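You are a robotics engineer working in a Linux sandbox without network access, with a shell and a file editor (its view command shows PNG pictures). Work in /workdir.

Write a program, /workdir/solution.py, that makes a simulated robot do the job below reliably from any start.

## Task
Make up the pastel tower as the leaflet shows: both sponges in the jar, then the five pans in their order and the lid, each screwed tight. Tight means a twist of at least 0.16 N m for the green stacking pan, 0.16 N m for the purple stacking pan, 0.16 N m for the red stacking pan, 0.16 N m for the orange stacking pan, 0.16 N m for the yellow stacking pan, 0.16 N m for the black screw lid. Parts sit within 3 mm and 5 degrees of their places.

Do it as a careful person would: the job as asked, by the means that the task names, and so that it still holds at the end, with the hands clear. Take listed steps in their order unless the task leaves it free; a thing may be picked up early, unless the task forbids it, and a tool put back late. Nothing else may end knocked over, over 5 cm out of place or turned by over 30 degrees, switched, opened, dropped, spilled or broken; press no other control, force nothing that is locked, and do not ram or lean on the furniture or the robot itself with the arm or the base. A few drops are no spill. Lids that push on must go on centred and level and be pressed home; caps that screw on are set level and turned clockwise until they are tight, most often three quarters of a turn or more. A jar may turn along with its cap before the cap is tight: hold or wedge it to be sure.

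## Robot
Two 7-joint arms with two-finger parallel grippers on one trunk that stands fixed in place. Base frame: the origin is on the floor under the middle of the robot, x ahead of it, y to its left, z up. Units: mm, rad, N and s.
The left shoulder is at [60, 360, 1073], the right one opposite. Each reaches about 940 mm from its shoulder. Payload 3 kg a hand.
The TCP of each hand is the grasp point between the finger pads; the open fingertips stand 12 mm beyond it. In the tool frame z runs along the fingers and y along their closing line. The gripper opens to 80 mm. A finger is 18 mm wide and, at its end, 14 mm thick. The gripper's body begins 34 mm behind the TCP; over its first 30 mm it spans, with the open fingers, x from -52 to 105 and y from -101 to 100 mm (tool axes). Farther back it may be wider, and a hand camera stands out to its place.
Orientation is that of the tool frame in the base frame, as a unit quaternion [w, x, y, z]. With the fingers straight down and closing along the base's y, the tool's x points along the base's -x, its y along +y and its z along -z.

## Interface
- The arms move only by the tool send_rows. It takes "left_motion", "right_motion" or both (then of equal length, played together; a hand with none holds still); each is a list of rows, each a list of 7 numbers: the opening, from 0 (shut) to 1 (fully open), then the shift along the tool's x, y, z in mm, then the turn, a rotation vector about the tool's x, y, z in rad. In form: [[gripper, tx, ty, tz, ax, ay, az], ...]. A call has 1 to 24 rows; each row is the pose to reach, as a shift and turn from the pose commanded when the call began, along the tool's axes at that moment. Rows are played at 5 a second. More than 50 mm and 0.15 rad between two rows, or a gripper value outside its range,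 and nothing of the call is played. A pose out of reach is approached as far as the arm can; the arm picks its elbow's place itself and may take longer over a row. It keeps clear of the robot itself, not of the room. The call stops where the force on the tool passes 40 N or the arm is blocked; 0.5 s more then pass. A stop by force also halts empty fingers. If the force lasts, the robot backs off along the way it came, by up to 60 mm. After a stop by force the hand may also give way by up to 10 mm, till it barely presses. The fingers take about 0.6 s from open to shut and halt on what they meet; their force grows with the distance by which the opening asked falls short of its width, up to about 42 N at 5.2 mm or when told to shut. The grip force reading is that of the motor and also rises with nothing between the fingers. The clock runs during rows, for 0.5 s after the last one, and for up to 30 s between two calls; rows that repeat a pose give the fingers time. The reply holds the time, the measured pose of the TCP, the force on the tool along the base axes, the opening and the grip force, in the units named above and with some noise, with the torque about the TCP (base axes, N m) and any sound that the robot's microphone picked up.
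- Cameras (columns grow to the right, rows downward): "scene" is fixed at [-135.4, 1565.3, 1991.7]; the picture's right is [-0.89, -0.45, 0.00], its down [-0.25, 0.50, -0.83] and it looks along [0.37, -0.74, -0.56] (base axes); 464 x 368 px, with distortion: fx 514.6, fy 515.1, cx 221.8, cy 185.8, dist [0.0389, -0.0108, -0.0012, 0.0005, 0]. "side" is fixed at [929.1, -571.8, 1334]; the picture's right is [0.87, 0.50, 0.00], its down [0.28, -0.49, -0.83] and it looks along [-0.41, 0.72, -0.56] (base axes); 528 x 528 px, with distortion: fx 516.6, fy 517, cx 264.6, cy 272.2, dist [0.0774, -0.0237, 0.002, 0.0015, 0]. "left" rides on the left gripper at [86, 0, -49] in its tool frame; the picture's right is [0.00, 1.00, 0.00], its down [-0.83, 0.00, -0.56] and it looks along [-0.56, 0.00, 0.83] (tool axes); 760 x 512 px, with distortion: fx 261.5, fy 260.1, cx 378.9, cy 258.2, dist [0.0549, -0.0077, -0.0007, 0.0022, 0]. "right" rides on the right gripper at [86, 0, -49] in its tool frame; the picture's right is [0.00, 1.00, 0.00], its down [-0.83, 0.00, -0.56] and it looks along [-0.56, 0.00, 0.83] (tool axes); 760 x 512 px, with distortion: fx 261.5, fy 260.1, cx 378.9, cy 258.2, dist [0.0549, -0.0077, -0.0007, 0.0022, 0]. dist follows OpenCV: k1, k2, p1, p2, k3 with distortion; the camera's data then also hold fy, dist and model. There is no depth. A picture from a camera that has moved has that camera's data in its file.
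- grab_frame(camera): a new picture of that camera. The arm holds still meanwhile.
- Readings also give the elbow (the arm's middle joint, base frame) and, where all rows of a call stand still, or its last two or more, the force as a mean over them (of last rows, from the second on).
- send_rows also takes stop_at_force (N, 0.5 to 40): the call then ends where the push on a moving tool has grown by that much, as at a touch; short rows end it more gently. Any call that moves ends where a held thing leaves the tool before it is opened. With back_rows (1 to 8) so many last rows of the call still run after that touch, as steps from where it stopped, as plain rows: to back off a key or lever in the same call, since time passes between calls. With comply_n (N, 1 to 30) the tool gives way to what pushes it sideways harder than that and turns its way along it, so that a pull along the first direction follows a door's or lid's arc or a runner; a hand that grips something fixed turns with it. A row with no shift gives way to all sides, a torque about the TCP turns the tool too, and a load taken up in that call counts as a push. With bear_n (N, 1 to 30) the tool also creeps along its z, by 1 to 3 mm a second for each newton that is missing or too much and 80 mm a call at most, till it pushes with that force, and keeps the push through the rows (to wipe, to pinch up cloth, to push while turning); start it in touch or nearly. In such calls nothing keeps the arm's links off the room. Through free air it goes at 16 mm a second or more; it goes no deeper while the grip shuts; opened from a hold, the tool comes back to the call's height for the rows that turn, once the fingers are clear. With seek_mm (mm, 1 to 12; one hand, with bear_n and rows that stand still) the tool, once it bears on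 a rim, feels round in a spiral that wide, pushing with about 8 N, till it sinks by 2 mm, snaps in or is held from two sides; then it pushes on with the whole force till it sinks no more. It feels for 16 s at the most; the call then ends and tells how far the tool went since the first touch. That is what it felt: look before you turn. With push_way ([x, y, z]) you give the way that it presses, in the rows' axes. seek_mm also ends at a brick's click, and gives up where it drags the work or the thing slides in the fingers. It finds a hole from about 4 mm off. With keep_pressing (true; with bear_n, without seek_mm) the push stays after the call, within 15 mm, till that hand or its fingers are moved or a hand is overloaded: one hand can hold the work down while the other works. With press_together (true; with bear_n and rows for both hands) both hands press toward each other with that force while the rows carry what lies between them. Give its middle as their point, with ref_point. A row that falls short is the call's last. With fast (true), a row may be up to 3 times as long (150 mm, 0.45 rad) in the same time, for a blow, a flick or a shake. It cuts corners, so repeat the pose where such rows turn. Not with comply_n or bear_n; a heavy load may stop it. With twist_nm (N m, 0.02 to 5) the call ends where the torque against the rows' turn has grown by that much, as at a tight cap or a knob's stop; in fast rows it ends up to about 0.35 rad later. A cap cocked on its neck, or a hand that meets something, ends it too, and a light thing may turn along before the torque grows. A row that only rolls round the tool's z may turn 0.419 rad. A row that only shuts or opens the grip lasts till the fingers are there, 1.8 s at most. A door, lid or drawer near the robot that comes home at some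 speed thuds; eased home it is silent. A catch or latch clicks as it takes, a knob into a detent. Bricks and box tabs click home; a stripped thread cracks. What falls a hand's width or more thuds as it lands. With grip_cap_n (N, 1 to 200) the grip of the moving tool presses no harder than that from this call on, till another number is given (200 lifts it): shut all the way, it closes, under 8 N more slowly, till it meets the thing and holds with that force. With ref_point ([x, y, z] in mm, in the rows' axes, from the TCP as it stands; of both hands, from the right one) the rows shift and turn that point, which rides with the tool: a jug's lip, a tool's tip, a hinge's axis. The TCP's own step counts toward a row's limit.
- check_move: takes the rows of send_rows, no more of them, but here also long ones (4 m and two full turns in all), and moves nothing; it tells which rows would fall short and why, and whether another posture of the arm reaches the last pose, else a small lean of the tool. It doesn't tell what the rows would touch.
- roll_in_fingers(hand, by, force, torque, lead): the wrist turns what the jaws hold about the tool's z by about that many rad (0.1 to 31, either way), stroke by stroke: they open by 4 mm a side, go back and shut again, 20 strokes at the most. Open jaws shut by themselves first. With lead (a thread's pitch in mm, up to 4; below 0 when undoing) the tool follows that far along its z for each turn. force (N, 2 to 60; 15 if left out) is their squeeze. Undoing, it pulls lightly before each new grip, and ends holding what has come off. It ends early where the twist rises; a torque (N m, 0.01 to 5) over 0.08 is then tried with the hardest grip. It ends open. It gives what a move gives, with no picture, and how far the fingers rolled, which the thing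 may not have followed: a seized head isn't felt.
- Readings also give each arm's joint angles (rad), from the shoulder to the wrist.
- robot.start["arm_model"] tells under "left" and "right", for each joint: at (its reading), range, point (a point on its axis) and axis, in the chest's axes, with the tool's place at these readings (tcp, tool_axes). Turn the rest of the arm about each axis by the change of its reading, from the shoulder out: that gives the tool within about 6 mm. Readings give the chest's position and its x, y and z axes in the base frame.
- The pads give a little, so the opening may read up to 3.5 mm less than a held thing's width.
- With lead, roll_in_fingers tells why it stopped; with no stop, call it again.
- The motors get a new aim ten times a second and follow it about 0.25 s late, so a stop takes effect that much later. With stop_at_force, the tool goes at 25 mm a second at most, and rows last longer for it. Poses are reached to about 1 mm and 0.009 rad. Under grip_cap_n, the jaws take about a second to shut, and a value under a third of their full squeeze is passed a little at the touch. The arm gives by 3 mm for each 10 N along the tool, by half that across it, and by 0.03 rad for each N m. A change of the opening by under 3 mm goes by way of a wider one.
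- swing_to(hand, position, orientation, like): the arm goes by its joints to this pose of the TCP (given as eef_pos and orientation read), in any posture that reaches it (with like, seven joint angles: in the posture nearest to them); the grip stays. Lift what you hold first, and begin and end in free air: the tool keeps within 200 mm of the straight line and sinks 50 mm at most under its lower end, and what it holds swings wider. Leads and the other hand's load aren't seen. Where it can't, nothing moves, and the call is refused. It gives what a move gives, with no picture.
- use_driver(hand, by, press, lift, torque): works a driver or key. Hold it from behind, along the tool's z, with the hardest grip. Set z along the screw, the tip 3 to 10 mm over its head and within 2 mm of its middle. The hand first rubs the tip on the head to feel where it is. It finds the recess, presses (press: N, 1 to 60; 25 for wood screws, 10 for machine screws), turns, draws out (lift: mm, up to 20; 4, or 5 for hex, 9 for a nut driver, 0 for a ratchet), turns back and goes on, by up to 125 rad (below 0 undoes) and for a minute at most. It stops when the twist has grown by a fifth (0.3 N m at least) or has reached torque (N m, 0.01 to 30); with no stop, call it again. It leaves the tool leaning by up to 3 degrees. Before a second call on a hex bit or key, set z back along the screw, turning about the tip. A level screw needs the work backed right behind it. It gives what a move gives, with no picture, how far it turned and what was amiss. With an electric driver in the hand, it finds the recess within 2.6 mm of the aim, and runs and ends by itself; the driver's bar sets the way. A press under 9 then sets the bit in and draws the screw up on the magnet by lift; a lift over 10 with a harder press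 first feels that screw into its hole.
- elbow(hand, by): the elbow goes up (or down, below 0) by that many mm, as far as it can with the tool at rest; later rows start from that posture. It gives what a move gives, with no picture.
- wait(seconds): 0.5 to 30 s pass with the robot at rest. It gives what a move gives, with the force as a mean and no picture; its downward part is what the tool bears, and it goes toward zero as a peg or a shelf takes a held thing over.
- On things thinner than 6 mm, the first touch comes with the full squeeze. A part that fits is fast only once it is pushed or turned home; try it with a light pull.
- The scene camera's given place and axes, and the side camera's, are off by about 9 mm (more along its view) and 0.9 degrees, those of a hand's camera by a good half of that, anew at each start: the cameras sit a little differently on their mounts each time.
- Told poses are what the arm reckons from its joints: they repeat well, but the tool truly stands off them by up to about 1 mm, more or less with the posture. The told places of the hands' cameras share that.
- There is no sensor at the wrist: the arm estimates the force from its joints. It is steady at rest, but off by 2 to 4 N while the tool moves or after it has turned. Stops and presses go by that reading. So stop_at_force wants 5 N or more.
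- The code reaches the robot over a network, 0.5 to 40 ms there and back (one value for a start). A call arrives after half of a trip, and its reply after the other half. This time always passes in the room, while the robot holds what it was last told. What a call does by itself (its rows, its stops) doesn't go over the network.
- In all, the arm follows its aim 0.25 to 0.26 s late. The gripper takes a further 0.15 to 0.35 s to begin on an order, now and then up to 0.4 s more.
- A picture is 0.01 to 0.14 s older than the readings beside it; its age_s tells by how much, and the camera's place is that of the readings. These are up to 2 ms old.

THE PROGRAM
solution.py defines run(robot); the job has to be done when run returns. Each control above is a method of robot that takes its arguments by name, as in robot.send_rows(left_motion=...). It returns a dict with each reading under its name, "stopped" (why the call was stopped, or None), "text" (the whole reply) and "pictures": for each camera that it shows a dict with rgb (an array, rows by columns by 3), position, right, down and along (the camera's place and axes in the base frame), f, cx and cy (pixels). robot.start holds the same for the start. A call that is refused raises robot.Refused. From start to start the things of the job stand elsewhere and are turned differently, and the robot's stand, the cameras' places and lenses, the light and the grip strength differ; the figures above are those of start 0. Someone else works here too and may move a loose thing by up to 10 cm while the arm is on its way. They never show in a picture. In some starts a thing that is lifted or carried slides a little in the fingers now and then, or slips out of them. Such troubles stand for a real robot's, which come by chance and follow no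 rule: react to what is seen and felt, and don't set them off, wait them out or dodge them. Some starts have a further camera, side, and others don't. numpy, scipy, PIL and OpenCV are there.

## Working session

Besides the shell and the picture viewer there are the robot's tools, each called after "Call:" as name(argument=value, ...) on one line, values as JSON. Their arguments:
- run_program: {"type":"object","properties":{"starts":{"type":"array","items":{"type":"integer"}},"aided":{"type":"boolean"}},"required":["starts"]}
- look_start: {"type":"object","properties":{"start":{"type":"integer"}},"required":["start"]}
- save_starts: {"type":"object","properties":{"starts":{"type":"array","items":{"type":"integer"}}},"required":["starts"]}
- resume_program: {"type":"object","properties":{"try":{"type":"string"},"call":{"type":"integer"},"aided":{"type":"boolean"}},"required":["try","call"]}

Start 0 reads:
time_s: 0.0
left_eef_pos: [574.0, 289.6, 1066.0]
left_orientation: [0.0, 0.0, 1.0, 0.0]
left_ft_force: [0.0, 0.0, 0.0]
left_ft_torque: [0.0, 0.0, 0.0]
left_gripper_width: 80.0
left_grasp_force: 0.0
left_joint angles: [0.087, -0.08, 0.049, 2.176, 0.005, 1.045, 0.133]
left_elbow: [115.9, 351.0, 1395.0]
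right_eef_pos: [633.0, -268.6, 1003.5]
right_orientation: [0.0, 0.0, 1.0, 0.0]
right_ft_force: [0.0, 0.0, 0.0]
right_ft_torque: [0.0, 0.0, 0.0]
right_gripper_width: 80.0
right_grasp_force: 0.1
right_joint angles: [0.099, 0.166, 0.061, 2.037, -0.012, 0.939, 0.168]
right_elbow: [192.1, -342.1, 1371.0]
chest position: [0.1, -0.1, 1072.9]
chest axes: [[1.0, 0.0, 0.0], [0.0, 1.0, 0.0], [0.0, 0.0, 1.0]]
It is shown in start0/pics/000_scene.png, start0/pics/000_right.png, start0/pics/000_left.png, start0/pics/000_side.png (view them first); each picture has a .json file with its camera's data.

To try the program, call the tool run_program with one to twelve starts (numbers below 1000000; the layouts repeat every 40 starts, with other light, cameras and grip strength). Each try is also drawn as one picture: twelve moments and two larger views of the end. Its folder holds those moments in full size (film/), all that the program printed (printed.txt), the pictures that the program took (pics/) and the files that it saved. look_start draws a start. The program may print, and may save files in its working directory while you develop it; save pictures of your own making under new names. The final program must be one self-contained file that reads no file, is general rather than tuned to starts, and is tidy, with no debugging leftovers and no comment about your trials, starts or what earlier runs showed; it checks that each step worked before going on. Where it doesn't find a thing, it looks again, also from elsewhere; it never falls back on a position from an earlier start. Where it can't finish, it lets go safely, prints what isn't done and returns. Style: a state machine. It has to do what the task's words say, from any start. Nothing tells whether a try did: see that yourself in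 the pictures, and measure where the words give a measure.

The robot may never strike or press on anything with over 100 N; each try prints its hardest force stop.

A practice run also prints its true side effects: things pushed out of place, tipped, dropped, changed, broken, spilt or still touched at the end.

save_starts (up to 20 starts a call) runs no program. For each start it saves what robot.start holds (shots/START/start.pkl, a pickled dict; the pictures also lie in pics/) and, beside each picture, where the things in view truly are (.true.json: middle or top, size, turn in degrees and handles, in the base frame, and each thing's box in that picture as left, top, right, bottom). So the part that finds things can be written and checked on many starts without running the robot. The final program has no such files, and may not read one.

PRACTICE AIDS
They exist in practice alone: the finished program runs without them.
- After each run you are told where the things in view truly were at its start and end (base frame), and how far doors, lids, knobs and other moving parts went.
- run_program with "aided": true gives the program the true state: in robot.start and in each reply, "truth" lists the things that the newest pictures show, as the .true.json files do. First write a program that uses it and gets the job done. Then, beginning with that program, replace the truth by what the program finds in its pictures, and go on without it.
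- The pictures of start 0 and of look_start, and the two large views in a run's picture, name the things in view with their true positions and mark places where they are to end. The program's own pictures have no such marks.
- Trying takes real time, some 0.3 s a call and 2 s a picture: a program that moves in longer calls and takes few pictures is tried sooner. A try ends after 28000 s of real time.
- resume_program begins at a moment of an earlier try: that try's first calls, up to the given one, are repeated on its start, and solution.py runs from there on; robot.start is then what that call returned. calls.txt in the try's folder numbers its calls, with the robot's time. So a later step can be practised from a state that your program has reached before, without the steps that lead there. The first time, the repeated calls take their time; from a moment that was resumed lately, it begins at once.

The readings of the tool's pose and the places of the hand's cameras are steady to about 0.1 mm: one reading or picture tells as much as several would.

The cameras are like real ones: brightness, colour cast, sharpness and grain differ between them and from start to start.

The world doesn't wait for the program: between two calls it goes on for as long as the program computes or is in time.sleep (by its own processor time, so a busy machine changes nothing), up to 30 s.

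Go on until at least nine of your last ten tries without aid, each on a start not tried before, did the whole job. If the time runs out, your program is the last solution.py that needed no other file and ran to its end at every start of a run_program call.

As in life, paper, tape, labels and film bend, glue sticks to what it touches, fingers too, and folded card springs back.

```bash
cd /workdir; ls -laR . | head -50; cat start0/pics/*.json; nproc; free -g; python3 -c "import cv2, scipy, numpy; print(cv2.__version__, scipy.__version__, numpy.__version__)"
```

```text
.:
total 16
drwxr-xr-x  4 agent agent 4096 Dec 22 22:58 .
drwxr-xr-x 22 root  root  4096 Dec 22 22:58 ..
drwxr-xr-x  2 agent agent 4096 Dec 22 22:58 pics
drwxr-xr-x  3 agent agent 4096 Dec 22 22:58 start0

./pics:
total 8
drwxr-xr-x 2 agent agent 4096 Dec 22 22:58 .
drwxr-xr-x 4 agent agent 4096 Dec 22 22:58 ..

./start0:
total 12
drwxr-xr-x 3 agent agent 4096 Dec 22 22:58 .
drwxr-xr-x 4 agent agent 4096 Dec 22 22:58 ..
drwxr-xr-x 2 agent agent 4096 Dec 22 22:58 pics

./start0/pics:
total 1740
drwxr-xr-x 2 agent agent   4096 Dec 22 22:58 .
drwxr-xr-x 3 agent agent   4096 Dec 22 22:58 ..
-rw-r--r-- 1 agent agent    274 Jan  1  1970 000_left.json
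-rw-r--r-- 1 agent agent 569377 Jan  1  1970 000_left.png
-rw-r--r-- 1 agent agent    274 Jan  1  1970 000_right.json
-rw-r--r-- 1 agent agent 423610 Jan  1  1970 000_right.png
-rw-r--r-- 1 agent agent    276 Jan  1  1970 000_scene.json
-rw-r--r-- 1 agent agent 284379 Jan  1  1970 000_scene.png
-rw-r--r-- 1 agent agent    272 Jan  1  1970 000_side.json
-rw-r--r-- 1 agent agent 467432 Jan  1  1970 000_side.png
{"position": [487.7, 289.4, 1115.3], "right": [-0.0012, 1.0, -0.0014], "down": [0.8269, 0.0018, 0.5623], "along": [0.5623, -0.0005, -0.8269], "f": 261.5, "cx": 378.9, "cy": 258.2, "fy": 260.1, "dist": [0.0549, -0.0077, -0.0007, 0.0022, 0], "model": "radial", "age_s": 0.032}{"position": [547.1, -268.3, 1052.6], "right": [-0.0011, 1.0, -0.001], "down": [0.8271, 0.0014, 0.5621], "along": [0.5621, -0.0003, -0.8271], "f": 261.5, "cx": 378.9, "cy": 258.2, "fy": 260.1, "dist": [0.0549, -0.0077, -0.0007, 0.0022, 0], "model": "radial", "age_s": 0.051}{"position": [-135.4, 1565.3, 1991.7], "right": [-0.8924, -0.4512, 0.0], "down": [-0.2517, 0.4977, -0.83], "along": [0.3745, -0.7407, -0.5577], "f": 514.6, "cx": 221.8, "cy": 185.8, "fy": 515.1, "dist": [0.0389, -0.0108, -0.0012, 0.0005, 0], "model": "radial", "age_s": 0.032}{"position": [929.1, -571.8, 1334.0], "right": [0.8671, 0.4982, 0.0], "down": [0.2804, -0.488, -0.8265], "along": [-0.4118, 0.7167, -0.5629], "f": 516.6, "cx": 264.6, "cy": 272.2, "fy": 517.0, "dist": [0.0774, -0.0237, 0.002, 0.0015, 0], "model": "radial", "age_s": 0.042}2
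               total        used        free      shared  buff/cache   available
Mem:               3           0           3           0           0           3
Swap:              0           0           0
4.12.0 1.16.1 2.3.5
```

View /workdir/start0/pics/000_scene.png

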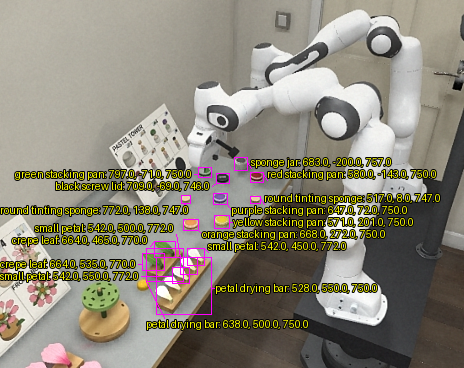

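View /workdir/start0/pics/000_right.png

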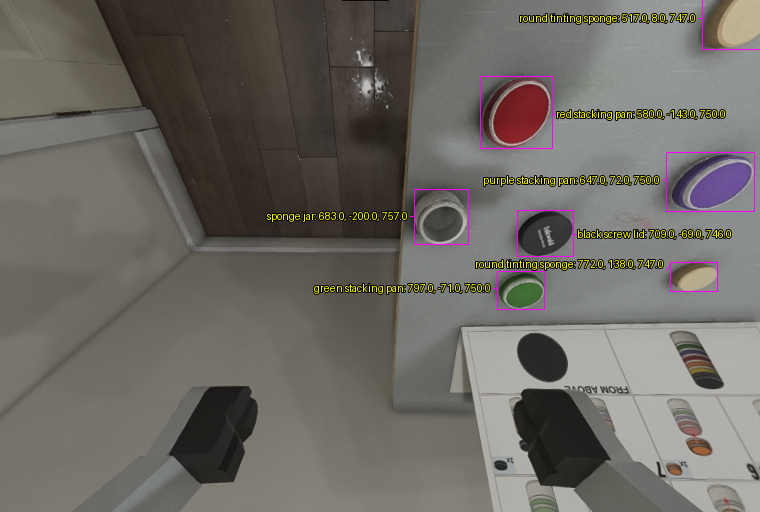

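View /workdir/start0/pics/000_left.png

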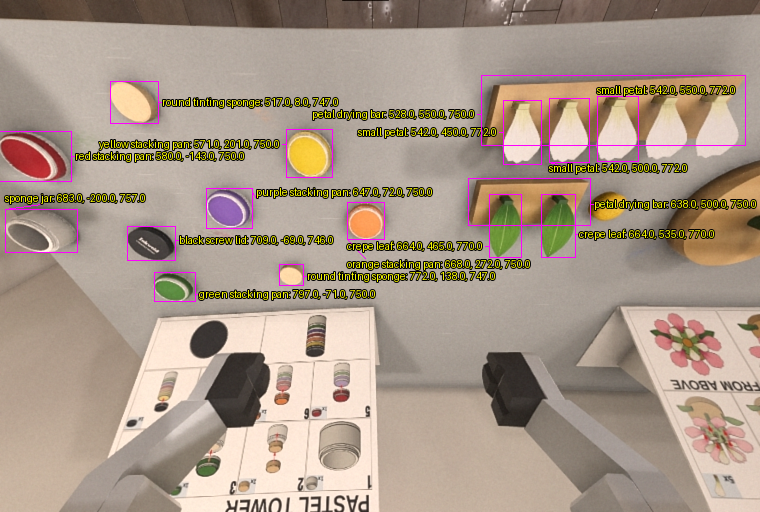

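View /workdir/start0/pics/000_side.png

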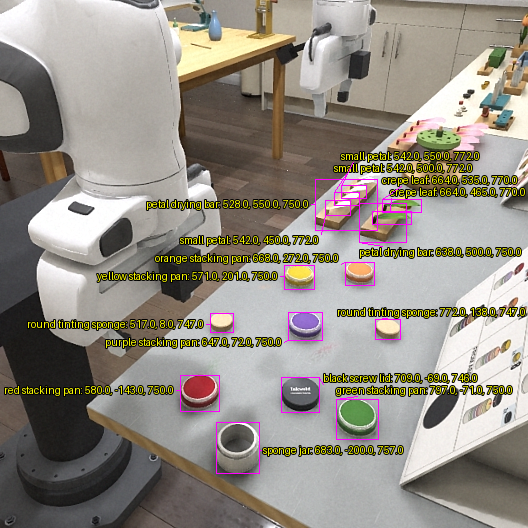

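Call:
save_starts(starts=[0,1,2,3,4,5,6,7,8,9,10,11,12,13,14,15,16,17,18,19])

```text
shots/0: start.pkl, pics/000_scene.true.json, pics/000_right.true.json, pics/000_left.true.json, pics/000_side.true.json
shots/1: start.pkl, pics/000_scene.true.json, pics/000_right.true.json, pics/000_left.true.json, pics/000_side.true.json
shots/2: start.pkl, pics/000_scene.true.json, pics/000_right.true.json, pics/000_left.true.json, pics/000_side.true.json
shots/3: start.pkl, pics/000_scene.true.json, pics/000_right.true.json, pics/000_left.true.json, pics/000_side.true.json
shots/4: start.pkl, pics/000_scene.true.json, pics/000_right.true.json, pics/000_left.true.json, pics/000_side.true.json
shots/5: start.pkl, pics/000_scene.true.json, pics/000_right.true.json, pics/000_left.true.json, pics/000_side.true.json
shots/6: start.pkl, pics/000_scene.true.json, pics/000_right.true.json, pics/000_left.true.json, pics/000_side.true.json
shots/7: start.pkl, pics/000_scene.true.json, pics/000_right.true.json, pics/000_left.true.json, pics/000_side.true.json
shots/8: start.pkl, pics/000_scene.true.json, pics/000_right.true.json, pics/000_left.true.json, pics/000_side.true.json
shots/9: start.pkl, pics/000_scene.true.json, pics/000_right.true.json, pics/000_left.true.json, pics/000_side.true.json
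shots/10: start.pkl, pics/000_scene.true.json, pics/000_right.true.json, pics/000_left.true.json, pics/000_side.true.json
shots/11: start.pkl, pics/000_scene.true.json, pics/000_right.true.json, pics/000_left.true.json, pics/000_side.true.json
shots/12: start.pkl, pics/000_scene.true.json, pics/000_right.true.json, pics/000_left.true.json, pics/000_side.true.json
shots/13: start.pkl, pics/000_scene.true.json, pics/000_right.true.json, pics/000_left.true.json, pics/000_side.true.json
shots/14: start.pkl, pics/000_scene.true.json, pics/000_right.true.json, pics/000_left.true.json, pics/000_side.true.json
shots/15: start.pkl, pics/000_scene.true.json, pics/000_right.true.json, pics/000_left.true.json, pics/000_side.true.json
shots/16: start.pkl, pics/000_scene.true.json, pics/000_right.true.json, pics/000_left.true.json, pics/000_side.true.json
shots/17: start.pkl, pics/000_scene.true.json, pics/000_right.true.json, pics/000_left.true.json, pics/000_side.true.json
shots/18: start.pkl, pics/000_scene.true.json, pics/000_right.true.json, pics/000_left.true.json, pics/000_side.true.json
shots/19: start.pkl, pics/000_scene.true.json, pics/000_right.true.json, pics/000_left.true.json, pics/000_side.true.json
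```

Call:
look_start(start=1)

```text
time_s: 0.0
left_eef_pos: [621.6, 135.5, 1092.5]
left_orientation: [0.0, 0.0, 1.0, 0.0]
left_ft_force: [0.0, 0.0, 0.0]
left_ft_torque: [0.0, 0.0, 0.0]
left_gripper_width: 79.9
left_grasp_force: 0.1
left_joint angles: [0.309, 0.157, 0.075, 1.812, -0.012, 1.173, 0.389]
left_elbow: [182.9, 314.0, 1372.0]
right_eef_pos: [492.6, -304.4, 1065.7]
right_orientation: [0.001, 0.0, 1.0, 0.001]
right_ft_force: [0.0, 0.0, 0.0]
right_ft_torque: [0.0, 0.0, 0.0]
right_gripper_width: 79.9
right_grasp_force: 0.0
right_joint angles: [0.038, -0.33, 0.086, 2.438, 0.033, 1.031, 0.101]
right_elbow: [35.2, -353.8, 1399.1]
chest position: [-0.2, -0.0, 1072.7]
chest axes: [[1.0, 0.0, 0.0], [0.0, 1.0, 0.0], [0.0, 0.0, 1.0]]
pictures: runs/002_start1/pics/000_scene.png, runs/002_start1/pics/000_right.png, runs/002_start1/pics/000_left.png, runs/002_start1/pics/000_side.png
```

Call:
save_starts(starts=[20,21,22,23,24,25,26,27,28,29,30,31,32,33,34,35,36,37,38,39])

```text
shots/20: start.pkl, pics/000_scene.true.json, pics/000_right.true.json, pics/000_left.true.json, pics/000_side.true.json
shots/21: start.pkl, pics/000_scene.true.json, pics/000_right.true.json, pics/000_left.true.json, pics/000_side.true.json
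shots/22: start.pkl, pics/000_scene.true.json, pics/000_right.true.json, pics/000_left.true.json, pics/000_side.true.json
shots/23: start.pkl, pics/000_scene.true.json, pics/000_right.true.json, pics/000_left.true.json, pics/000_side.true.json
shots/24: start.pkl, pics/000_scene.true.json, pics/000_right.true.json, pics/000_left.true.json, pics/000_side.true.json
shots/25: start.pkl, pics/000_scene.true.json, pics/000_right.true.json, pics/000_left.true.json, pics/000_side.true.json
shots/26: start.pkl, pics/000_scene.true.json, pics/000_right.true.json, pics/000_left.true.json, pics/000_side.true.json
shots/27: start.pkl, pics/000_scene.true.json, pics/000_right.true.json, pics/000_left.true.json, pics/000_side.true.json
shots/28: start.pkl, pics/000_scene.true.json, pics/000_right.true.json, pics/000_left.true.json, pics/000_side.true.json
shots/29: start.pkl, pics/000_scene.true.json, pics/000_right.true.json, pics/000_left.true.json, pics/000_side.true.json
shots/30: start.pkl, pics/000_scene.true.json, pics/000_right.true.json, pics/000_left.true.json, pics/000_side.true.json
shots/31: start.pkl, pics/000_scene.true.json, pics/000_right.true.json, pics/000_left.true.json, pics/000_side.true.json
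shots/32: start.pkl, pics/000_scene.true.json, pics/000_right.true.json, pics/000_left.true.json, pics/000_side.true.json
shots/33: start.pkl, pics/000_scene.true.json, pics/000_right.true.json, pics/000_left.true.json, pics/000_side.true.json
shots/34: start.pkl, pics/000_scene.true.json, pics/000_right.true.json, pics/000_left.true.json, pics/000_side.true.json
shots/35: start.pkl, pics/000_scene.true.json, pics/000_right.true.json, pics/000_left.true.json, pics/000_side.true.json
shots/36: start.pkl, pics/000_scene.true.json, pics/000_right.true.json, pics/000_left.true.json, pics/000_side.true.json
shots/37: start.pkl, pics/000_scene.true.json, pics/000_right.true.json, pics/000_left.true.json, pics/000_side.true.json
shots/38: start.pkl, pics/000_scene.true.json, pics/000_right.true.json, pics/000_left.true.json, pics/000_side.true.json
shots/39: start.pkl, pics/000_scene.true.json, pics/000_right.true.json, pics/000_left.true.json, pics/000_side.true.json
```

```bash
cd /workdir; ls shots/0 shots/0/pics; cat shots/0/pics/000_left.true.json; echo; python3 -c "
import pickle
s=pickle.load(open('shots/0/start.pkl','rb'))
for k,v in s.items():
    if k=='pictures':
        for c,p in v.items(): print(c,{a:(b if a!='rgb' else b.shape) for a,b in p.items()})
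    else: print(k,repr(v))
"
```

```text
shots/0:
pics
start.pkl

shots/0/pics:
000_left.json
000_left.png
000_left.true.json
000_right.json
000_right.png
000_right.true.json
000_scene.json
000_scene.png
000_scene.true.json
000_side.json
000_side.png
000_side.true.json
{"time_s": 0.0, "things": [{"name": "sponge jar", "centre": [683.0, -200.0, 757.0], "size": [56.0, 55.0, 34.0], "yaw": -109.0, "tilt": 0, "foot_top_z": [740.0, 774.0], "box": [5, 209, 77, 252]}, {"name": "round tinting sponge", "centre": [517.0, 8.0, 747.0], "size": [39.0, 38.0, 14.0], "yaw": 89.0, "tilt": 0, "foot_top_z": [740.0, 754.0], "box": [110, 81, 158, 123]}, {"name": "round tinting sponge", "centre": [772.0, 138.0, 747.0], "size": [39.0, 38.0, 14.0], "yaw": 65.0, "tilt": 0, "foot_top_z": [740.0, 754.0], "box": [279, 264, 303, 285]}, {"name": "green stacking pan", "centre": [797.0, -71.0, 750.0], "size": [56.0, 55.0, 20.0], "yaw": -74.0, "tilt": 0, "foot_top_z": [740.0, 759.0], "box": [154, 272, 195, 301]}, {"name": "purple stacking pan", "centre": [647.0, 72.0, 750.0], "size": [56.0, 55.0, 20.0], "yaw": -175.0, "tilt": 0, "foot_top_z": [740.0, 759.0], "box": [206, 188, 252, 228]}, {"name": "red stacking pan", "centre": [580.0, -143.0, 750.0], "size": [56.0, 55.0, 20.0], "yaw": -175.0, "tilt": 0, "foot_top_z": [740.0, 759.0], "box": [-1, 131, 71, 181]}, {"name": "orange stacking pan", "centre": [668.0, 272.0, 750.0], "size": [56.0, 55.0, 20.0], "yaw": 48.0, "tilt": 0, "foot_top_z": [740.0, 759.0], "box": [347, 202, 384, 239]}, {"name": "yellow stacking pan", "centre": [571.0, 201.0, 750.0], "size": [56.0, 55.0, 20.0], "yaw": 46.0, "tilt": 0, "foot_top_z": [740.0, 759.0], "box": [286, 129, 332, 177]}, {"name": "black screw lid", "centre": [709.0, -69.0, 746.0], "size": [56.0, 55.0, 13.0], "yaw": 31.0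, "tilt": 0, "foot_top_z": [740.0, 753.0], "box": [127, 226, 175, 260]}, {"name": "small petal", "centre": [542.0, 450.0, 772.0], "size": [55.0, 40.0, 56.0], "yaw": 0.0, "tilt": 4, "foot_top_z": [743.0, 802.0], "box": [503, 100, 541, 164]}, {"name": "crepe leaf", "centre": [664.0, 465.0, 770.0], "size": [80.0, 40.0, 54.0], "yaw": 0.0, "tilt": 4, "foot_top_z": [741.0, 800.0], "box": [489, 194, 521, 257]}, {"name": "small petal", "centre": [542.0, 500.0, 772.0], "size": [55.0, 40.0, 56.0], "yaw": 0.0, "tilt": 4, "foot_top_z": [743.0, 802.0], "box": [549, 98, 589, 162]}, {"name": "crepe leaf", "centre": [664.0, 535.0, 770.0], "size": [80.0, 40.0, 54.0], "yaw": 0.0, "tilt": 4, "foot_top_z": [741.0, 800.0], "box": [541, 194, 575, 257]}, {"name": "petal drying bar", "centre": [638.0, 500.0, 750.0], "size": [140.0, 60.0, 20.0], "yaw": -90.0, "tilt": 0, "foot_top_z": [740.0, 760.0], "box": [468, 178, 590, 225]}, {"name": "small petal", "centre": [542.0, 550.0, 772.0], "size": [55.0, 40.0, 56.0], "yaw": 0.0, "tilt": 4, "foot_top_z": [743.0, 802.0], "box": [597, 96, 638, 161]}, {"name": "petal drying bar", "centre": [528.0, 550.0, 750.0], "size": [250.0, 60.0, 20.0], "yaw": -90.0, "tilt": 0, "foot_top_z": [740.0, 760.0], "box": [481, 75, 745, 145]}]}
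stopped None
text 'time_s: 0.0\nleft_eef_pos: [574.0, 289.6, 1066.0]\nleft_orientation: [0.0, 0.0, 1.0, 0.0]\nleft_ft_force: [0.0, 0.0, 0.0]\nleft_ft_torque: [0.0, 0.0, 0.0]\nleft_gripper_width: 80.0\nleft_grasp_force: 0.0\nleft_joint angles: [0.087, -0.08, 0.049, 2.176, 0.005, 1.045, 0.133]\nleft_elbow: [115.9, 351.0, 1395.0]\nright_eef_pos: [633.0, -268.6, 1003.5]\nright_orientation: [0.0, 0.0, 1.0, 0.0]\nright_ft_force: [0.0, 0.0, 0.0]\nright_ft_torque: [0.0, 0.0, 0.0]\nright_gripper_width: 80.0\nright_grasp_force: 0.1\nright_joint angles: [0.099, 0.166, 0.061, 2.037, -0.012, 0.939, 0.168]\nright_elbow: [192.1, -342.1, 1371.0]\nchest position: [0.1, -0.1, 1072.9]\nchest axes: [[1.0, 0.0, 0.0], [0.0, 1.0, 0.0], [0.0, 0.0, 1.0]]'
time_s 0.0
left_eef_pos [574.0, 289.6, 1066.0]
left_orientation [0.0, 0.0, 1.0, 0.0]
left_ft_force [0.0, 0.0, 0.0]
left_ft_torque [0.0, 0.0, 0.0]
left_gripper_width 80.0
left_grasp_force 0.0
left_joint angles [0.087, -0.08, 0.049, 2.176, 0.005, 1.045, 0.133]
left_elbow [115.9, 351.0, 1395.0]
right_eef_pos [633.0, -268.6, 1003.5]
right_orientation [0.0, 0.0, 1.0, 0.0]
right_ft_force [0.0, 0.0, 0.0]
right_ft_torque [0.0, 0.0, 0.0]
right_gripper_width 80.0
right_grasp_force 0.1
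right_joint angles [0.099, 0.166, 0.061, 2.037, -0.012, 0.939, 0.168]
right_elbow [192.1, -342.1, 1371.0]
chest position [0.1, -0.1, 1072.9]
chest axes [[1.0, 0.0, 0.0], [0.0, 1.0, 0.0], [0.0, 0.0, 1.0]]
scene {'position': array([-135.4, 1565.3, 1991.7]), 'right': array([-0.8924, -0.4512,  0.    ]), 'down': array([-0.2517,  0.4977, -0.83  ]), 'along': array([ 0.3745, -0.7407, -0.5577]), 'f': 514.6, 'cx': 221.8, 'cy': 185.8, 'fy': 515.1, 'dist': array([ 0.0389, -0.0108, -0.0012,  0.0005,  0.    ]), 'model': 'radial', 'age_s': 0.032, 'rgb': (368, 464, 3)}
right {'position': array([ 547.1, -268.3, 1052.6]), 'right': array([-0.0011,  1.    , -0.001 ]), 'down': array([0.8271, 0.0014, 0.5621]), 'along': array([ 5.621e-01, -3.000e-04, -8.271e-01]), 'f': 261.5, 'cx': 378.9, 'cy': 258.2, 'fy': 260.1, 'dist': array([ 0.0549, -0.0077, -0.0007,  0.0022,  0.    ]), 'model': 'radial', 'age_s': 0.051, 'rgb': (512, 760, 3)}
left {'position': array([ 487.7,  289.4, 1115.3]), 'right': array([-0.0012,  1.    , -0.0014]), 'down': array([0.8269, 0.0018, 0.5623]), 'along': array([ 5.623e-01, -5.000e-04, -8.269e-01]), 'f': 261.5, 'cx': 378.9, 'cy': 258.2, 'fy': 260.1, 'dist': array([ 0.0549, -0.0077, -0.0007,  0.0022,  0.    ]), 'model': 'radial', 'age_s': 0.032, 'rgb': (512, 760, 3)}
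side {'position': array([ 929.1, -571.8, 1334. ]), 'right': array([0.8671, 0.4982, 0.    ]), 'down': array([ 0.2804, -0.488 , -0.8265]), 'along': array([-0.4118,  0.7167, -0.5629]), 'f': 516.6, 'cx': 264.6, 'cy': 272.2, 'fy': 517.0, 'dist': array([ 0.0774, -0.0237,  0.002 ,  0.0015,  0.    ]), 'model': 'radial', 'age_s': 0.042, 'rgb': (528, 528, 3)}
arm_model {'left': {'at': [0.08674, -0.07959, 0.04852, 2.17625, 0.00506, 1.04493, 0.13299], 'range': [[-2.86234, 2.86234], [-1.72788, 1.72788], [-2.86234, 2.86234], [0.10472, 3.03687], [-2.86234, 2.86234], [-0.57596, 3.12414], [-3.64774, 2.07694]], 'point': [[60.0, 360.0, 0.0], [60.0, 360.0, 0.0], [35.0, 362.2, 315.0], [116.5, 351.1, 321.6], [486.6, 301.2, 200.1], [486.6, 301.2, 200.1], [573.8, 289.6, 93.1]], 'axis': [[0.0, 0.0, -1.0], [0.0866, 0.9962, 0.0], [0.0792, -0.0069, -0.9968], [0.1347, 0.9909, 0.0039], [-0.8572, 0.1146, 0.502], [0.1321, 0.9912, -0.0005], [0.0001, 0.0005, 1.0]], 'slides': [False, False, False, False, False, False, False], 'tcp': [573.8, 289.5, -6.9], 'tool_axes': [[-1.0, -0.0005, 0.0001], [-0.0005, 1.0, -0.0005], [-0.0001, -0.0005, -1.0]]}, 'right': {'at': [0.09966, 0.1665, 0.06109, 2.0368, -0.01292, 0.93899, 0.16738], 'range': [[-2.86234, 2.86234], [-1.72788, 1.72788], [-2.86234, 2.86234], [0.10472, 3.03687], [-2.86234, 2.86234], [-0.57596, 3.12414], [-3.64774, 2.07694]], 'point': [[60.0, -360.0, 0.0], [60.0, -360.0, 0.0], [112.1, -354.8, 311.6], [192.4, -341.7, 298.0], [546.1, -283.0, 137.6], [546.1, -283.0, 137.6], [632.9, -268.3, 30.6]], 'axis': [[0.0, 0.0, 1.0], [-0.0995, 0.995, 0.0], [0.1649, 0.0165, 0.9862], [-0.1593, 0.9872, 0.0101], [0.7955, 0.1344, -0.5909], [-0.1668, 0.986, -0.0003], [-0.0002, -0.0003, -1.0]], 'slides': [False, False, False, False, False, False, False], 'tcp': [632.8, -268.4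, -69.4], 'tool_axes': [[-1.0, -0.0003, 0.0002], [-0.0003, 1.0, -0.0003], [-0.0002, -0.0003, -1.0]]}}
```

```bash
cd /workdir; cat > tools_list.py <<'E'
import pickle, json, glob, os
for s in range(40):
    st=pickle.load(open(f'shots/{s}/start.pkl','rb'))
    T={}
    for f in glob.glob(f'shots/{s}/pics/*.true.json'):
        for t in json.load(open(f))['things']:
            T[(t['name'],tuple(t['centre']))]=t
    print(s,list(st['pictures']),st['left_eef_pos'],st['right_eef_pos'],st['chest position'])
    print('   ',' '.join(f"{k[0].split()[0][:6]}{k[0].split()[-1][:3]}:{int(k[1][0])},{int(k[1][1])},{int(k[1][2])}" for k in sorted(T) if any(w in k[0] for w in ('stacking','sponge','screw lid'))))
    print('    other:',sorted(set(k[0] for k in T if not any(w in k[0] for w in ('stacking','sponge','screw lid')))))
E
python3 tools_list.py
```

```text
0 ['scene', 'right', 'left', 'side'] [574.0, 289.6, 1066.0] [633.0, -268.6, 1003.5] [0.1, -0.1, 1072.9]
    blacklid:709,-69,746 greenpan:797,-71,750 orangepan:668,272,750 purplepan:647,72,750 redpan:580,-143,750 roundspo:517,8,747 roundspo:772,138,747 spongejar:683,-200,757 yellowpan:571,201,750
    other: ['crepe leaf', 'petal drying bar', 'small petal']
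1 ['scene', 'right', 'left', 'side'] [621.6, 135.5, 1092.5] [492.6, -304.4, 1065.7] [-0.2, -0.0, 1072.7]
    blacklid:576,-124,746 greenpan:677,-81,750 orangepan:762,-68,750 purplepan:727,155,750 redpan:560,183,750 roundspo:629,7,747 roundspo:773,-190,747 spongejar:679,-218,757 yellowpan:758,48,750
    other: ['crepe leaf', 'small petal']
2 ['scene', 'right', 'left', 'side'] [480.9, 59.9, 1023.6] [465.2, -331.6, 1065.1] [0.0, 0.1, 1073.0]
    blacklid:634,-392,746 greenpan:786,-367,750 orangepan:787,-261,750 purplepan:569,-116,750 redpan:651,-276,750 roundspo:660,67,747 roundspo:832,-49,747 spongejar:653,-169,757 yellowpan:775,33,750
    other: ['crepe leaf', 'petal drying bar', 'small petal']
3 ['scene', 'right', 'left', 'side'] [555.3, 182.8, 1092.6] [609.6, -310.6, 1084.1] [0.1, -0.2, 1073.3]
    blacklid:665,-270,746 greenpan:757,-318,750 orangepan:738,100,750 purplepan:776,5,750 redpan:531,-284,750 roundspo:506,-103,747 roundspo:710,-131,747 spongejar:603,-162,757 yellowpan:565,17,750
    other: ['crepe leaf', 'petal drying bar', 'small petal']
4 ['scene', 'right', 'left', 'side'] [514.6, 303.7, 1089.6] [672.2, -179.5, 1016.6] [-0.1, 0.1, 1073.0]
    blacklid:725,-164,746 greenpan:737,-60,750 orangepan:607,10,750 purplepan:538,-86,750 redpan:523,-272,750 roundspo:498,5,747 roundspo:514,-189,747 spongejar:704,274,757 yellowpan:656,103,750
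    other: ['crepe leaf', 'leaflet', 'petal drying bar', 'small petal']
5 ['scene', 'right', 'left', 'side'] [568.0, 244.0, 1060.7] [636.8, -212.1, 998.1] [0.0, -0.1, 1073.0]
    blacklid:611,-48,746 greenpan:647,-172,750 orangepan:574,228,750 purplepan:635,123,750 redpan:503,-270,750 roundspo:499,-44,747 roundspo:736,-102,747 spongejar:484,68,757 yellowpan:708,2,750
    other: ['crepe leaf', 'leaflet', 'petal drying bar', 'small petal']
6 ['scene', 'right', 'left', 'side'] [551.7, 209.1, 999.8] [479.7, -223.1, 1031.0] [0.1, 0.0, 1073.1]
    blacklid:779,39,746 greenpan:670,-38,750 orangepan:671,79,750 purplepan:504,-28,750 redpan:521,155,750 roundspo:579,-95,747 roundspo:668,-123,747 spongejar:762,-81,757 yellowpan:709,200,750
    other: ['crepe leaf', 'petal drying bar', 'small petal']
7 ['scene', 'right', 'left', 'side'] [621.2, 221.6, 985.5] [597.8, -258.0, 983.3] [-0.1, 0.0, 1073.0]
    blacklid:652,-177,746 greenpan:557,-165,750 orangepan:518,50,750 purplepan:520,249,750 redpan:401,-16,750 roundspo:410,-121,747 roundspo:550,-52,747 spongejar:652,-29,757 yellowpan:669,101,750
    other: ['crepe leaf', 'leaflet', 'petal drying bar', 'small petal']
8 ['scene', 'right', 'left', 'side'] [468.7, 280.9, 1050.6] [521.5, -98.8, 1023.9] [-0.0, 0.1, 1073.2]
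    blacklid:678,-99,746 greenpan:608,52,750 orangepan:508,97,750 purplepan:438,-10,750 redpan:573,-46,750 roundspo:496,-140,747 roundspo:649,-171,747 spongejar:631,299,757 yellowpan:672,148,750
    other: ['crepe leaf', 'petal drying bar', 'small petal']
9 ['scene', 'right', 'left', 'side'] [481.6, 58.9, 1012.5] [418.4, -321.8, 1072.1] [0.0, 0.1, 1072.8]
    blacklid:549,-55,746 greenpan:842,-338,750 orangepan:528,42,750 purplepan:593,-368,750 redpan:586,-253,750 roundspo:693,-66,747 roundspo:753,-185,747 spongejar:654,-158,757 yellowpan:723,183,750
    other: ['crepe leaf', 'petal drying bar', 'small petal']
10 ['scene', 'right', 'left', 'side'] [533.3, 185.4, 1043.9] [546.6, -309.1, 1020.7] [0.0, 0.1, 1073.1]
    blacklid:600,-190,746 greenpan:639,-335,750 orangepan:540,194,750 purplepan:509,-113,750 redpan:430,37,750 roundspo:400,-191,747 roundspo:548,7,747 spongejar:690,-133,757 yellowpan:711,78,750
    other: ['crepe leaf', 'petal drying bar', 'small petal']
11 ['scene', 'right', 'left', 'side'] [530.1, 297.8, 1084.1] [621.3, -203.1, 1057.5] [-0.1, -0.1, 1073.0]
    blacklid:805,-90,746 greenpan:722,-62,750 orangepan:724,294,750 purplepan:667,139,750 redpan:618,-215,750 roundspo:625,45,747 roundspo:698,-153,747 spongejar:563,152,757 yellowpan:615,-46,750
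    other: ['crepe leaf', 'petal drying bar', 'small petal']
12 ['scene', 'right', 'left', 'side'] [537.2, 252.6, 1080.9] [614.4, -162.5, 1038.3] [-0.1, -0.0, 1072.9]
    blacklid:617,-33,746 greenpan:712,-171,750 orangepan:837,93,750 purplepan:672,75,750 redpan:808,-186,750 roundspo:693,-3,747 roundspo:748,81,747 spongejar:568,138,757 yellowpan:758,210,750
    other: ['crepe leaf', 'petal drying bar', 'small petal']
13 ['scene', 'right', 'left', 'side'] [574.6, 333.3, 1075.4] [663.3, -165.4, 1091.1] [0.1, -0.1, 1072.9]
    blacklid:570,69,746 greenpan:736,-156,750 orangepan:723,248,750 purplepan:688,27,750 redpan:642,-88,750 roundspo:472,-185,747 roundspo:506,205,747 spongejar:532,-59,757 yellowpan:589,278,750
    other: ['crepe leaf', 'petal drying bar', 'small petal']
14 ['scene', 'right', 'left', 'side'] [641.1, 219.9, 985.4] [563.8, -284.8, 1081.2] [-0.1, -0.0, 1073.0]
    blacklid:548,-115,746 greenpan:749,-198,750 orangepan:607,8,750 purplepan:668,328,750 redpan:558,254,750 roundspo:793,132,747 roundspo:824,5,747 spongejar:737,-98,757 yellowpan:704,109,750
    other: ['crepe leaf', 'leaflet', 'petal drying bar', 'small petal']
15 ['scene', 'right', 'left', 'side'] [440.9, 322.6, 1011.6] [631.9, -216.2, 1064.8] [0.2, -0.3, 1073.0]
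    blacklid:665,171,746 greenpan:470,56,750 orangepan:796,309,750 purplepan:568,102,750 redpan:505,-149,750 roundspo:471,140,747 roundspo:580,22,747 spongejar:622,-68,757 yellowpan:693,45,750
    other: ['crepe leaf', 'petal drying bar', 'small petal']
16 ['scene', 'right', 'left', 'side'] [649.9, 226.1, 991.4] [529.7, -373.3, 1029.2] [-0.1, 0.0, 1072.9]
    blacklid:751,-181,746 greenpan:591,-148,750 orangepan:723,197,750 purplepan:686,-43,750 redpan:580,-10,750 roundspo:468,-15,747 roundspo:576,-304,747 spongejar:483,-123,757 yellowpan:636,137,750
    other: ['crepe leaf', 'leaflet', 'petal drying bar', 'small petal']
17 ['scene', 'right', 'left', 'side'] [463.0, 409.5, 1016.5] [409.5, -33.7, 1075.6] [0.1, -0.2, 1073.1]
    blacklid:671,36,746 greenpan:734,-144,750 orangepan:492,208,750 purplepan:479,109,750 redpan:559,-232,750 roundspo:573,204,747 roundspo:599,-50,747 spongejar:685,287,757 yellowpan:529,0,750
    other: ['crepe leaf', 'petal drying bar', 'small petal']
18 ['scene', 'right', 'left', 'side'] [652.2, 167.0, 993.4] [448.7, -300.8, 991.5] [0.0, -0.0, 1073.0]
    blacklid:459,-293,746 greenpan:675,-253,750 orangepan:529,-100,750 purplepan:712,-6,750 redpan:424,-46,750 roundspo:467,48,747 roundspo:584,-189,747 spongejar:675,-109,757 yellowpan:543,144,750
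    other: ['crepe leaf', 'petal drying bar', 'small petal']
19 ['scene', 'right', 'left', 'side'] [615.6, 325.6, 1045.4] [526.2, -198.8, 1033.2] [-0.0, -0.0, 1072.9]
    blacklid:666,-273,746 greenpan:749,-168,750 orangepan:659,176,750 purplepan:755,89,750 redpan:623,-165,750 roundspo:614,47,747 roundspo:755,-15,747 spongejar:805,239,757 yellowpan:688,2,750
    other: ['crepe leaf', 'petal drying bar', 'small petal']
20 ['scene', 'right', 'left', 'side'] [579.7, 109.1, 1087.4] [517.4, -314.9, 1074.7] [-0.2, 0.1, 1073.0]
    blacklid:626,-257,746 greenpan:817,-224,750 orangepan:647,108,750 purplepan:672,11,750 redpan:776,31,750 roundspo:722,-271,747 roundspo:801,-100,747 spongejar:849,-322,757 yellowpan:784,163,750
    other: ['crepe leaf', 'petal drying bar', 'small petal']
21 ['scene', 'right', 'left', 'side'] [543.9, 147.1, 1063.6] [463.0, -336.3, 1035.1] [0.1, 0.1, 1072.9]
    blacklid:754,-224,746 greenpan:608,-322,750 orangepan:783,-29,750 purplepan:615,-97,750 redpan:667,-200,750 roundspo:544,15,747 roundspo:554,-189,747 spongejar:780,-122,757 yellowpan:685,209,750
    other: ['crepe leaf', 'petal drying bar', 'small petal']
22 ['scene', 'right', 'left', 'side'] [478.6, 82.0, 1057.8] [513.7, -338.8, 995.4] [-0.1, 0.0, 1073.1]
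    blacklid:838,-158,746 greenpan:658,17,750 orangepan:808,168,750 purplepan:728,-226,750 redpan:735,-96,750 roundspo:565,39,747 roundspo:612,-69,747 spongejar:624,-263,757 yellowpan:807,72,750
    other: ['small petal']
23 ['scene', 'right', 'left', 'side'] [597.9, 288.7, 1092.8] [485.4, -180.1, 1064.8] [0.1, 0.1, 1073.0]
    blacklid:753,82,746 greenpan:697,-177,750 orangepan:559,15,750 purplepan:770,-37,750 redpan:826,-216,750 roundspo:554,188,747 roundspo:555,-107,747 spongejar:667,-32,757 yellowpan:548,-177,750
    other: ['crepe leaf', 'petal drying bar', 'small petal']
24 ['scene', 'right', 'left', 'side'] [615.9, 188.1, 1008.3] [560.1, -255.5, 996.1] [-0.1, 0.2, 1072.9]
    blacklid:732,-221,746 greenpan:628,58,750 orangepan:626,164,750 purplepan:418,-72,750 redpan:605,-140,750 roundspo:408,-155,747 roundspo:501,40,747 spongejar:519,-49,757 yellowpan:627,-51,750
    other: ['crepe leaf', 'leaflet', 'petal drying bar', 'small petal']
25 ['scene', 'right', 'left', 'side'] [513.5, 198.1, 1002.2] [534.2, -311.3, 1009.2] [0.0, 0.2, 1073.1]
    blacklid:647,83,746 greenpan:600,-285,750 orangepan:725,179,750 purplepan:632,-19,750 redpan:722,-143,750 roundspo:490,-15,747 roundspo:630,-175,747 spongejar:536,-95,757 yellowpan:478,92,750
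    other: ['crepe leaf', 'petal drying bar', 'small petal']
26 ['scene', 'right', 'left', 'side'] [608.2, 194.6, 1021.4] [510.8, -245.8, 1054.7] [0.1, -0.1, 1073.0]
    blacklid:533,-241,746 greenpan:802,-123,750 orangepan:738,129,750 purplepan:628,9,750 redpan:565,-99,750 roundspo:490,-91,747 roundspo:663,-185,747 spongejar:694,-88,757 yellowpan:815,-17,750
    other: ['crepe leaf', 'petal drying bar', 'small petal']
27 ['scene', 'right', 'left', 'side'] [588.9, 320.5, 1091.0] [645.8, -201.7, 1037.6] [-0.1, 0.0, 1073.1]
    blacklid:817,-80,746 greenpan:707,-220,750 orangepan:797,276,750 purplepan:643,-51,750 redpan:612,-209,750 roundspo:619,23,747 roundspo:732,-62,747 spongejar:740,105,757 yellowpan:860,10,750
    other: ['crepe leaf', 'petal drying bar', 'small petal']
28 ['scene', 'right', 'left', 'side'] [526.7, 296.3, 1015.2] [465.7, -221.0, 1041.9] [-0.2, 0.1, 1072.8]
    blacklid:671,-97,746 greenpan:496,-240,750 orangepan:416,96,750 purplepan:535,259,750 redpan:599,-202,750 roundspo:449,-138,747 roundspo:584,-106,747 spongejar:494,-40,757 yellowpan:609,42,750
    other: ['crepe leaf', 'petal drying bar', 'small petal']
29 ['scene', 'right', 'left', 'side'] [644.9, 188.9, 1083.9] [566.7, -336.1, 1087.9] [0.0, 0.1, 1073.1]
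    blacklid:617,-122,746 greenpan:752,-355,750 orangepan:630,45,750 purplepan:492,115,750 redpan:607,-306,750 roundspo:514,14,747 roundspo:723,-269,747 spongejar:588,-218,757 yellowpan:732,19,750
    other: ['crepe leaf', 'petal drying bar', 'small petal']
30 ['scene', 'right', 'left', 'side'] [527.4, 161.6, 1047.2] [499.1, -232.2, 1028.4] [0.0, 0.1, 1073.0]
    blacklid:690,-59,746 greenpan:640,-178,750 orangepan:678,251,750 purplepan:570,118,750 redpan:521,0,750 roundspo:441,-36,747 roundspo:664,84,747 spongejar:534,-145,757 yellowpan:544,229,750
    other: ['crepe leaf', 'leaflet', 'small petal']
31 ['scene', 'right', 'left', 'side'] [598.5, 179.8, 1072.7] [542.5, -301.6, 1037.7] [0.0, -0.0, 1073.1]
    blacklid:684,-173,746 greenpan:535,60,750 orangepan:551,266,750 purplepan:506,-122,750 redpan:649,27,750 roundspo:567,-219,747 roundspo:713,134,747 spongejar:758,38,757 yellowpan:619,-80,750
    other: ['crepe leaf', 'petal drying bar', 'small petal']
32 ['scene', 'right', 'left', 'side'] [464.1, 269.7, 1064.3] [584.4, -167.4, 1006.0] [0.1, 0.1, 1073.1]
    blacklid:718,-82,746 greenpan:602,-203,750 orangepan:565,-6,750 purplepan:588,112,750 redpan:530,-95,750 roundspo:467,161,747 roundspo:624,-117,747 spongejar:576,204,757 yellowpan:726,240,750
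    other: ['crepe leaf', 'petal drying bar', 'small petal']
33 ['scene', 'right', 'left', 'side'] [548.1, 264.7, 998.1] [526.6, -188.7, 999.1] [0.1, -0.1, 1073.0]
    blacklid:786,-72,746 greenpan:601,-71,750 orangepan:640,203,750 purplepan:778,228,750 redpan:574,-160,750 roundspo:647,101,747 roundspo:681,-73,747 spongejar:747,-176,757 yellowpan:764,107,750
    other: ['crepe leaf', 'petal drying bar', 'small petal']
34 ['scene', 'right', 'left', 'side'] [635.0, 268.1, 1015.8] [608.4, -304.3, 1011.3] [0.0, 0.0, 1073.0]
    blacklid:709,-281,746 greenpan:618,-278,750 orangepan:539,145,750 purplepan:583,63,750 redpan:475,-213,750 roundspo:607,-78,747 roundspo:701,-202,747 spongejar:694,121,757 yellowpan:624,226,750
    other: ['crepe leaf', 'petal drying bar', 'small petal']
35 ['scene', 'right', 'left', 'side'] [664.9, 158.0, 1012.4] [540.4, -316.4, 1074.1] [0.1, -0.0, 1073.1]
    blacklid:530,-149,746 greenpan:520,-67,750 orangepan:669,66,750 purplepan:549,54,750 redpan:679,-58,750 roundspo:453,114,747 roundspo:552,203,747 spongejar:729,-221,757 yellowpan:456,17,750
    other: ['crepe leaf', 'leaflet', 'petal drying bar', 'small petal']
36 ['scene', 'right', 'left', 'side'] [456.9, 252.5, 1042.3] [509.0, -203.8, 1030.6] [0.1, 0.1, 1073.1]
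    blacklid:680,-49,746 greenpan:786,-97,750 orangepan:632,212,750 purplepan:571,99,750 redpan:640,-147,750 roundspo:517,-175,747 roundspo:558,-250,747 spongejar:746,183,757 yellowpan:722,74,750
    other: ['crepe leaf', 'petal drying bar', 'small petal']
37 ['scene', 'right', 'left', 'side'] [632.0, 209.0, 1007.9] [601.1, -200.8, 1020.8] [-0.0, 0.0, 1073.0]
    blacklid:539,3,746 greenpan:730,-218,750 orangepan:799,111,750 purplepan:750,280,750 redpan:582,-152,750 roundspo:482,-116,747 roundspo:503,131,747 spongejar:700,-114,757 yellowpan:694,1,750
    other: ['crepe leaf', 'petal drying bar', 'small petal']
38 ['scene', 'right', 'left', 'side'] [622.2, 137.4, 1040.5] [542.7, -294.5, 1000.6] [-0.1, -0.0, 1072.9]
    blacklid:746,-83,746 greenpan:467,-328,750 orangepan:631,146,750 purplepan:562,49,750 redpan:526,-170,750 roundspo:438,-181,747 roundspo:586,-53,747 spongejar:699,-281,757 yellowpan:704,16,750
    other: ['crepe leaf', 'petal drying bar', 'small petal']
39 ['scene', 'right', 'left', 'side'] [625.6, 267.8, 1015.1] [616.8, -313.1, 1010.5] [0.2, -0.1, 1073.0]
    blacklid:516,-28,746 greenpan:597,-229,750 orangepan:761,163,750 purplepan:784,-60,750 redpan:503,-160,750 roundspo:494,91,747 roundspo:584,133,747 spongejar:676,-64,757 yellowpan:621,46,750
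    other: ['crepe leaf', 'petal drying bar', 'small petal']
```

```bash
cd /workdir; mkdir -p v; python3 -c "
import cv2,numpy as np
for name,cam,ss,cols in (('L','left',range(0,12),3),('R','right',range(0,12),3),('S','side',range(0,12),4)):
    ims=[cv2.imread(f'shots/{s}/pics/000_{cam}.png') for s in ss]
    rows=[np.hstack(ims[i:i+cols]) for i in range(0,len(ims),cols)]
    cv2.imwrite(f'v/m{name}.jpg',np.vstack(rows),[1,90])
"; grep -h -o '{"name": "leaflet[^}]*}' shots/*/pics/*.true.json | head -20
```

```text
{"name": "leaflet", "centre": [979.0, 101.0, 873.0], "size": [420.0, 193.0, 265.0], "yaw": -95.0, "tilt": 0, "foot_top_z": [740.0, 1005.0], "box": [109, 320, 452, 522]}
{"name": "leaflet", "centre": [979.0, 101.0, 873.0], "size": [420.0, 193.0, 265.0], "yaw": -95.0, "tilt": 0, "foot_top_z": [740.0, 1005.0], "box": [446, 306, 765, 514]}
{"name": "leaflet", "centre": [979.0, 101.0, 873.0], "size": [420.0, 193.0, 265.0], "yaw": -95.0, "tilt": 0, "foot_top_z": [740.0, 1005.0], "box": [316, 77, 467, 344]}
{"name": "leaflet", "centre": [979.0, 101.0, 873.0], "size": [420.0, 193.0, 265.0], "yaw": -95.0, "tilt": 0, "foot_top_z": [740.0, 1005.0], "box": [85, 181, 213, 336]}
{"name": "leaflet", "centre": [921.0, 46.0, 873.0], "size": [420.0, 193.0, 265.0], "yaw": -90.0, "tilt": 0, "foot_top_z": [740.0, 1005.0], "box": [-8, 287, 408, 526]}
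{"name": "leaflet", "centre": [921.0, 46.0, 873.0], "size": [420.0, 193.0, 265.0], "yaw": -90.0, "tilt": 0, "foot_top_z": [740.0, 1005.0], "box": [471, 328, 787, 529]}
{"name": "leaflet", "centre": [921.0, 46.0, 873.0], "size": [420.0, 193.0, 265.0], "yaw": -90.0, "tilt": 0, "foot_top_z": [740.0, 1005.0], "box": [231, 76, 394, 219]}
{"name": "leaflet", "centre": [921.0, 46.0, 873.0], "size": [420.0, 193.0, 265.0], "yaw": -90.0, "tilt": 0, "foot_top_z": [740.0, 1005.0], "box": [400, 200, 539, 451]}
{"name": "leaflet", "centre": [802.0, 54.0, 873.0], "size": [420.0, 193.0, 265.0], "yaw": -97.0, "tilt": 0, "foot_top_z": [740.0, 1005.0], "box": [-21, 219, 456, 526]}
{"name": "leaflet", "centre": [802.0, 54.0, 873.0], "size": [420.0, 193.0, 265.0], "yaw": -97.0, "tilt": 0, "foot_top_z": [740.0, 1005.0], "box": [430, 258, 787, 529]}
{"name": "leaflet", "centre": [802.0, 54.0, 873.0], "size": [420.0, 193.0, 265.0], "yaw": -97.0, "tilt": 0, "foot_top_z": [740.0, 1005.0], "box": [132, 34, 324, 226]}
{"name": "leaflet", "centre": [802.0, 54.0, 873.0], "size": [420.0, 193.0, 265.0], "yaw": -97.0, "tilt": 0, "foot_top_z": [740.0, 1005.0], "box": [-8, 196, 244, 407]}
{"name": "leaflet", "centre": [893.0, 111.0, 873.0], "size": [420.0, 193.0, 265.0], "yaw": -102.0, "tilt": 0, "foot_top_z": [740.0, 1005.0], "box": [173, 294, 480, 519]}
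{"name": "leaflet", "centre": [893.0, 111.0, 873.0], "size": [420.0, 193.0, 265.0], "yaw": -102.0, "tilt": 0, "foot_top_z": [740.0, 1005.0], "box": [429, 309, 756, 528]}
{"name": "leaflet", "centre": [893.0, 111.0, 873.0], "size": [420.0, 193.0, 265.0], "yaw": -102.0, "tilt": 0, "foot_top_z": [740.0, 1005.0], "box": [-23, 51, 181, 251]}
{"name": "leaflet", "centre": [893.0, 111.0, 873.0], "size": [420.0, 193.0, 265.0], "yaw": -102.0, "tilt": 0, "foot_top_z": [740.0, 1005.0], "box": [81, 142, 263, 324]}
{"name": "leaflet", "centre": [923.0, -30.0, 873.0], "size": [420.0, 193.0, 265.0], "yaw": -82.0, "tilt": 0, "foot_top_z": [740.0, 1005.0], "box": [-1, 260, 405, 526]}
{"name": "leaflet", "centre": [923.0, -30.0, 873.0], "size": [420.0, 193.0, 265.0], "yaw": -82.0, "tilt": 0, "foot_top_z": [740.0, 1005.0], "box": [410, 297, 757, 519]}
{"name": "leaflet", "centre": [923.0, -30.0, 873.0], "size": [420.0, 193.0, 265.0], "yaw": -82.0, "tilt": 0, "foot_top_z": [740.0, 1005.0], "box": [282, 98, 467, 260]}
{"name": "leaflet", "centre": [923.0, -30.0, 873.0], "size": [420.0, 193.0, 265.0], "yaw": -82.0, "tilt": 0, "foot_top_z": [740.0, 1005.0], "box": [-10, 141, 136, 390]}
```

View /workdir/v/mL.jpg

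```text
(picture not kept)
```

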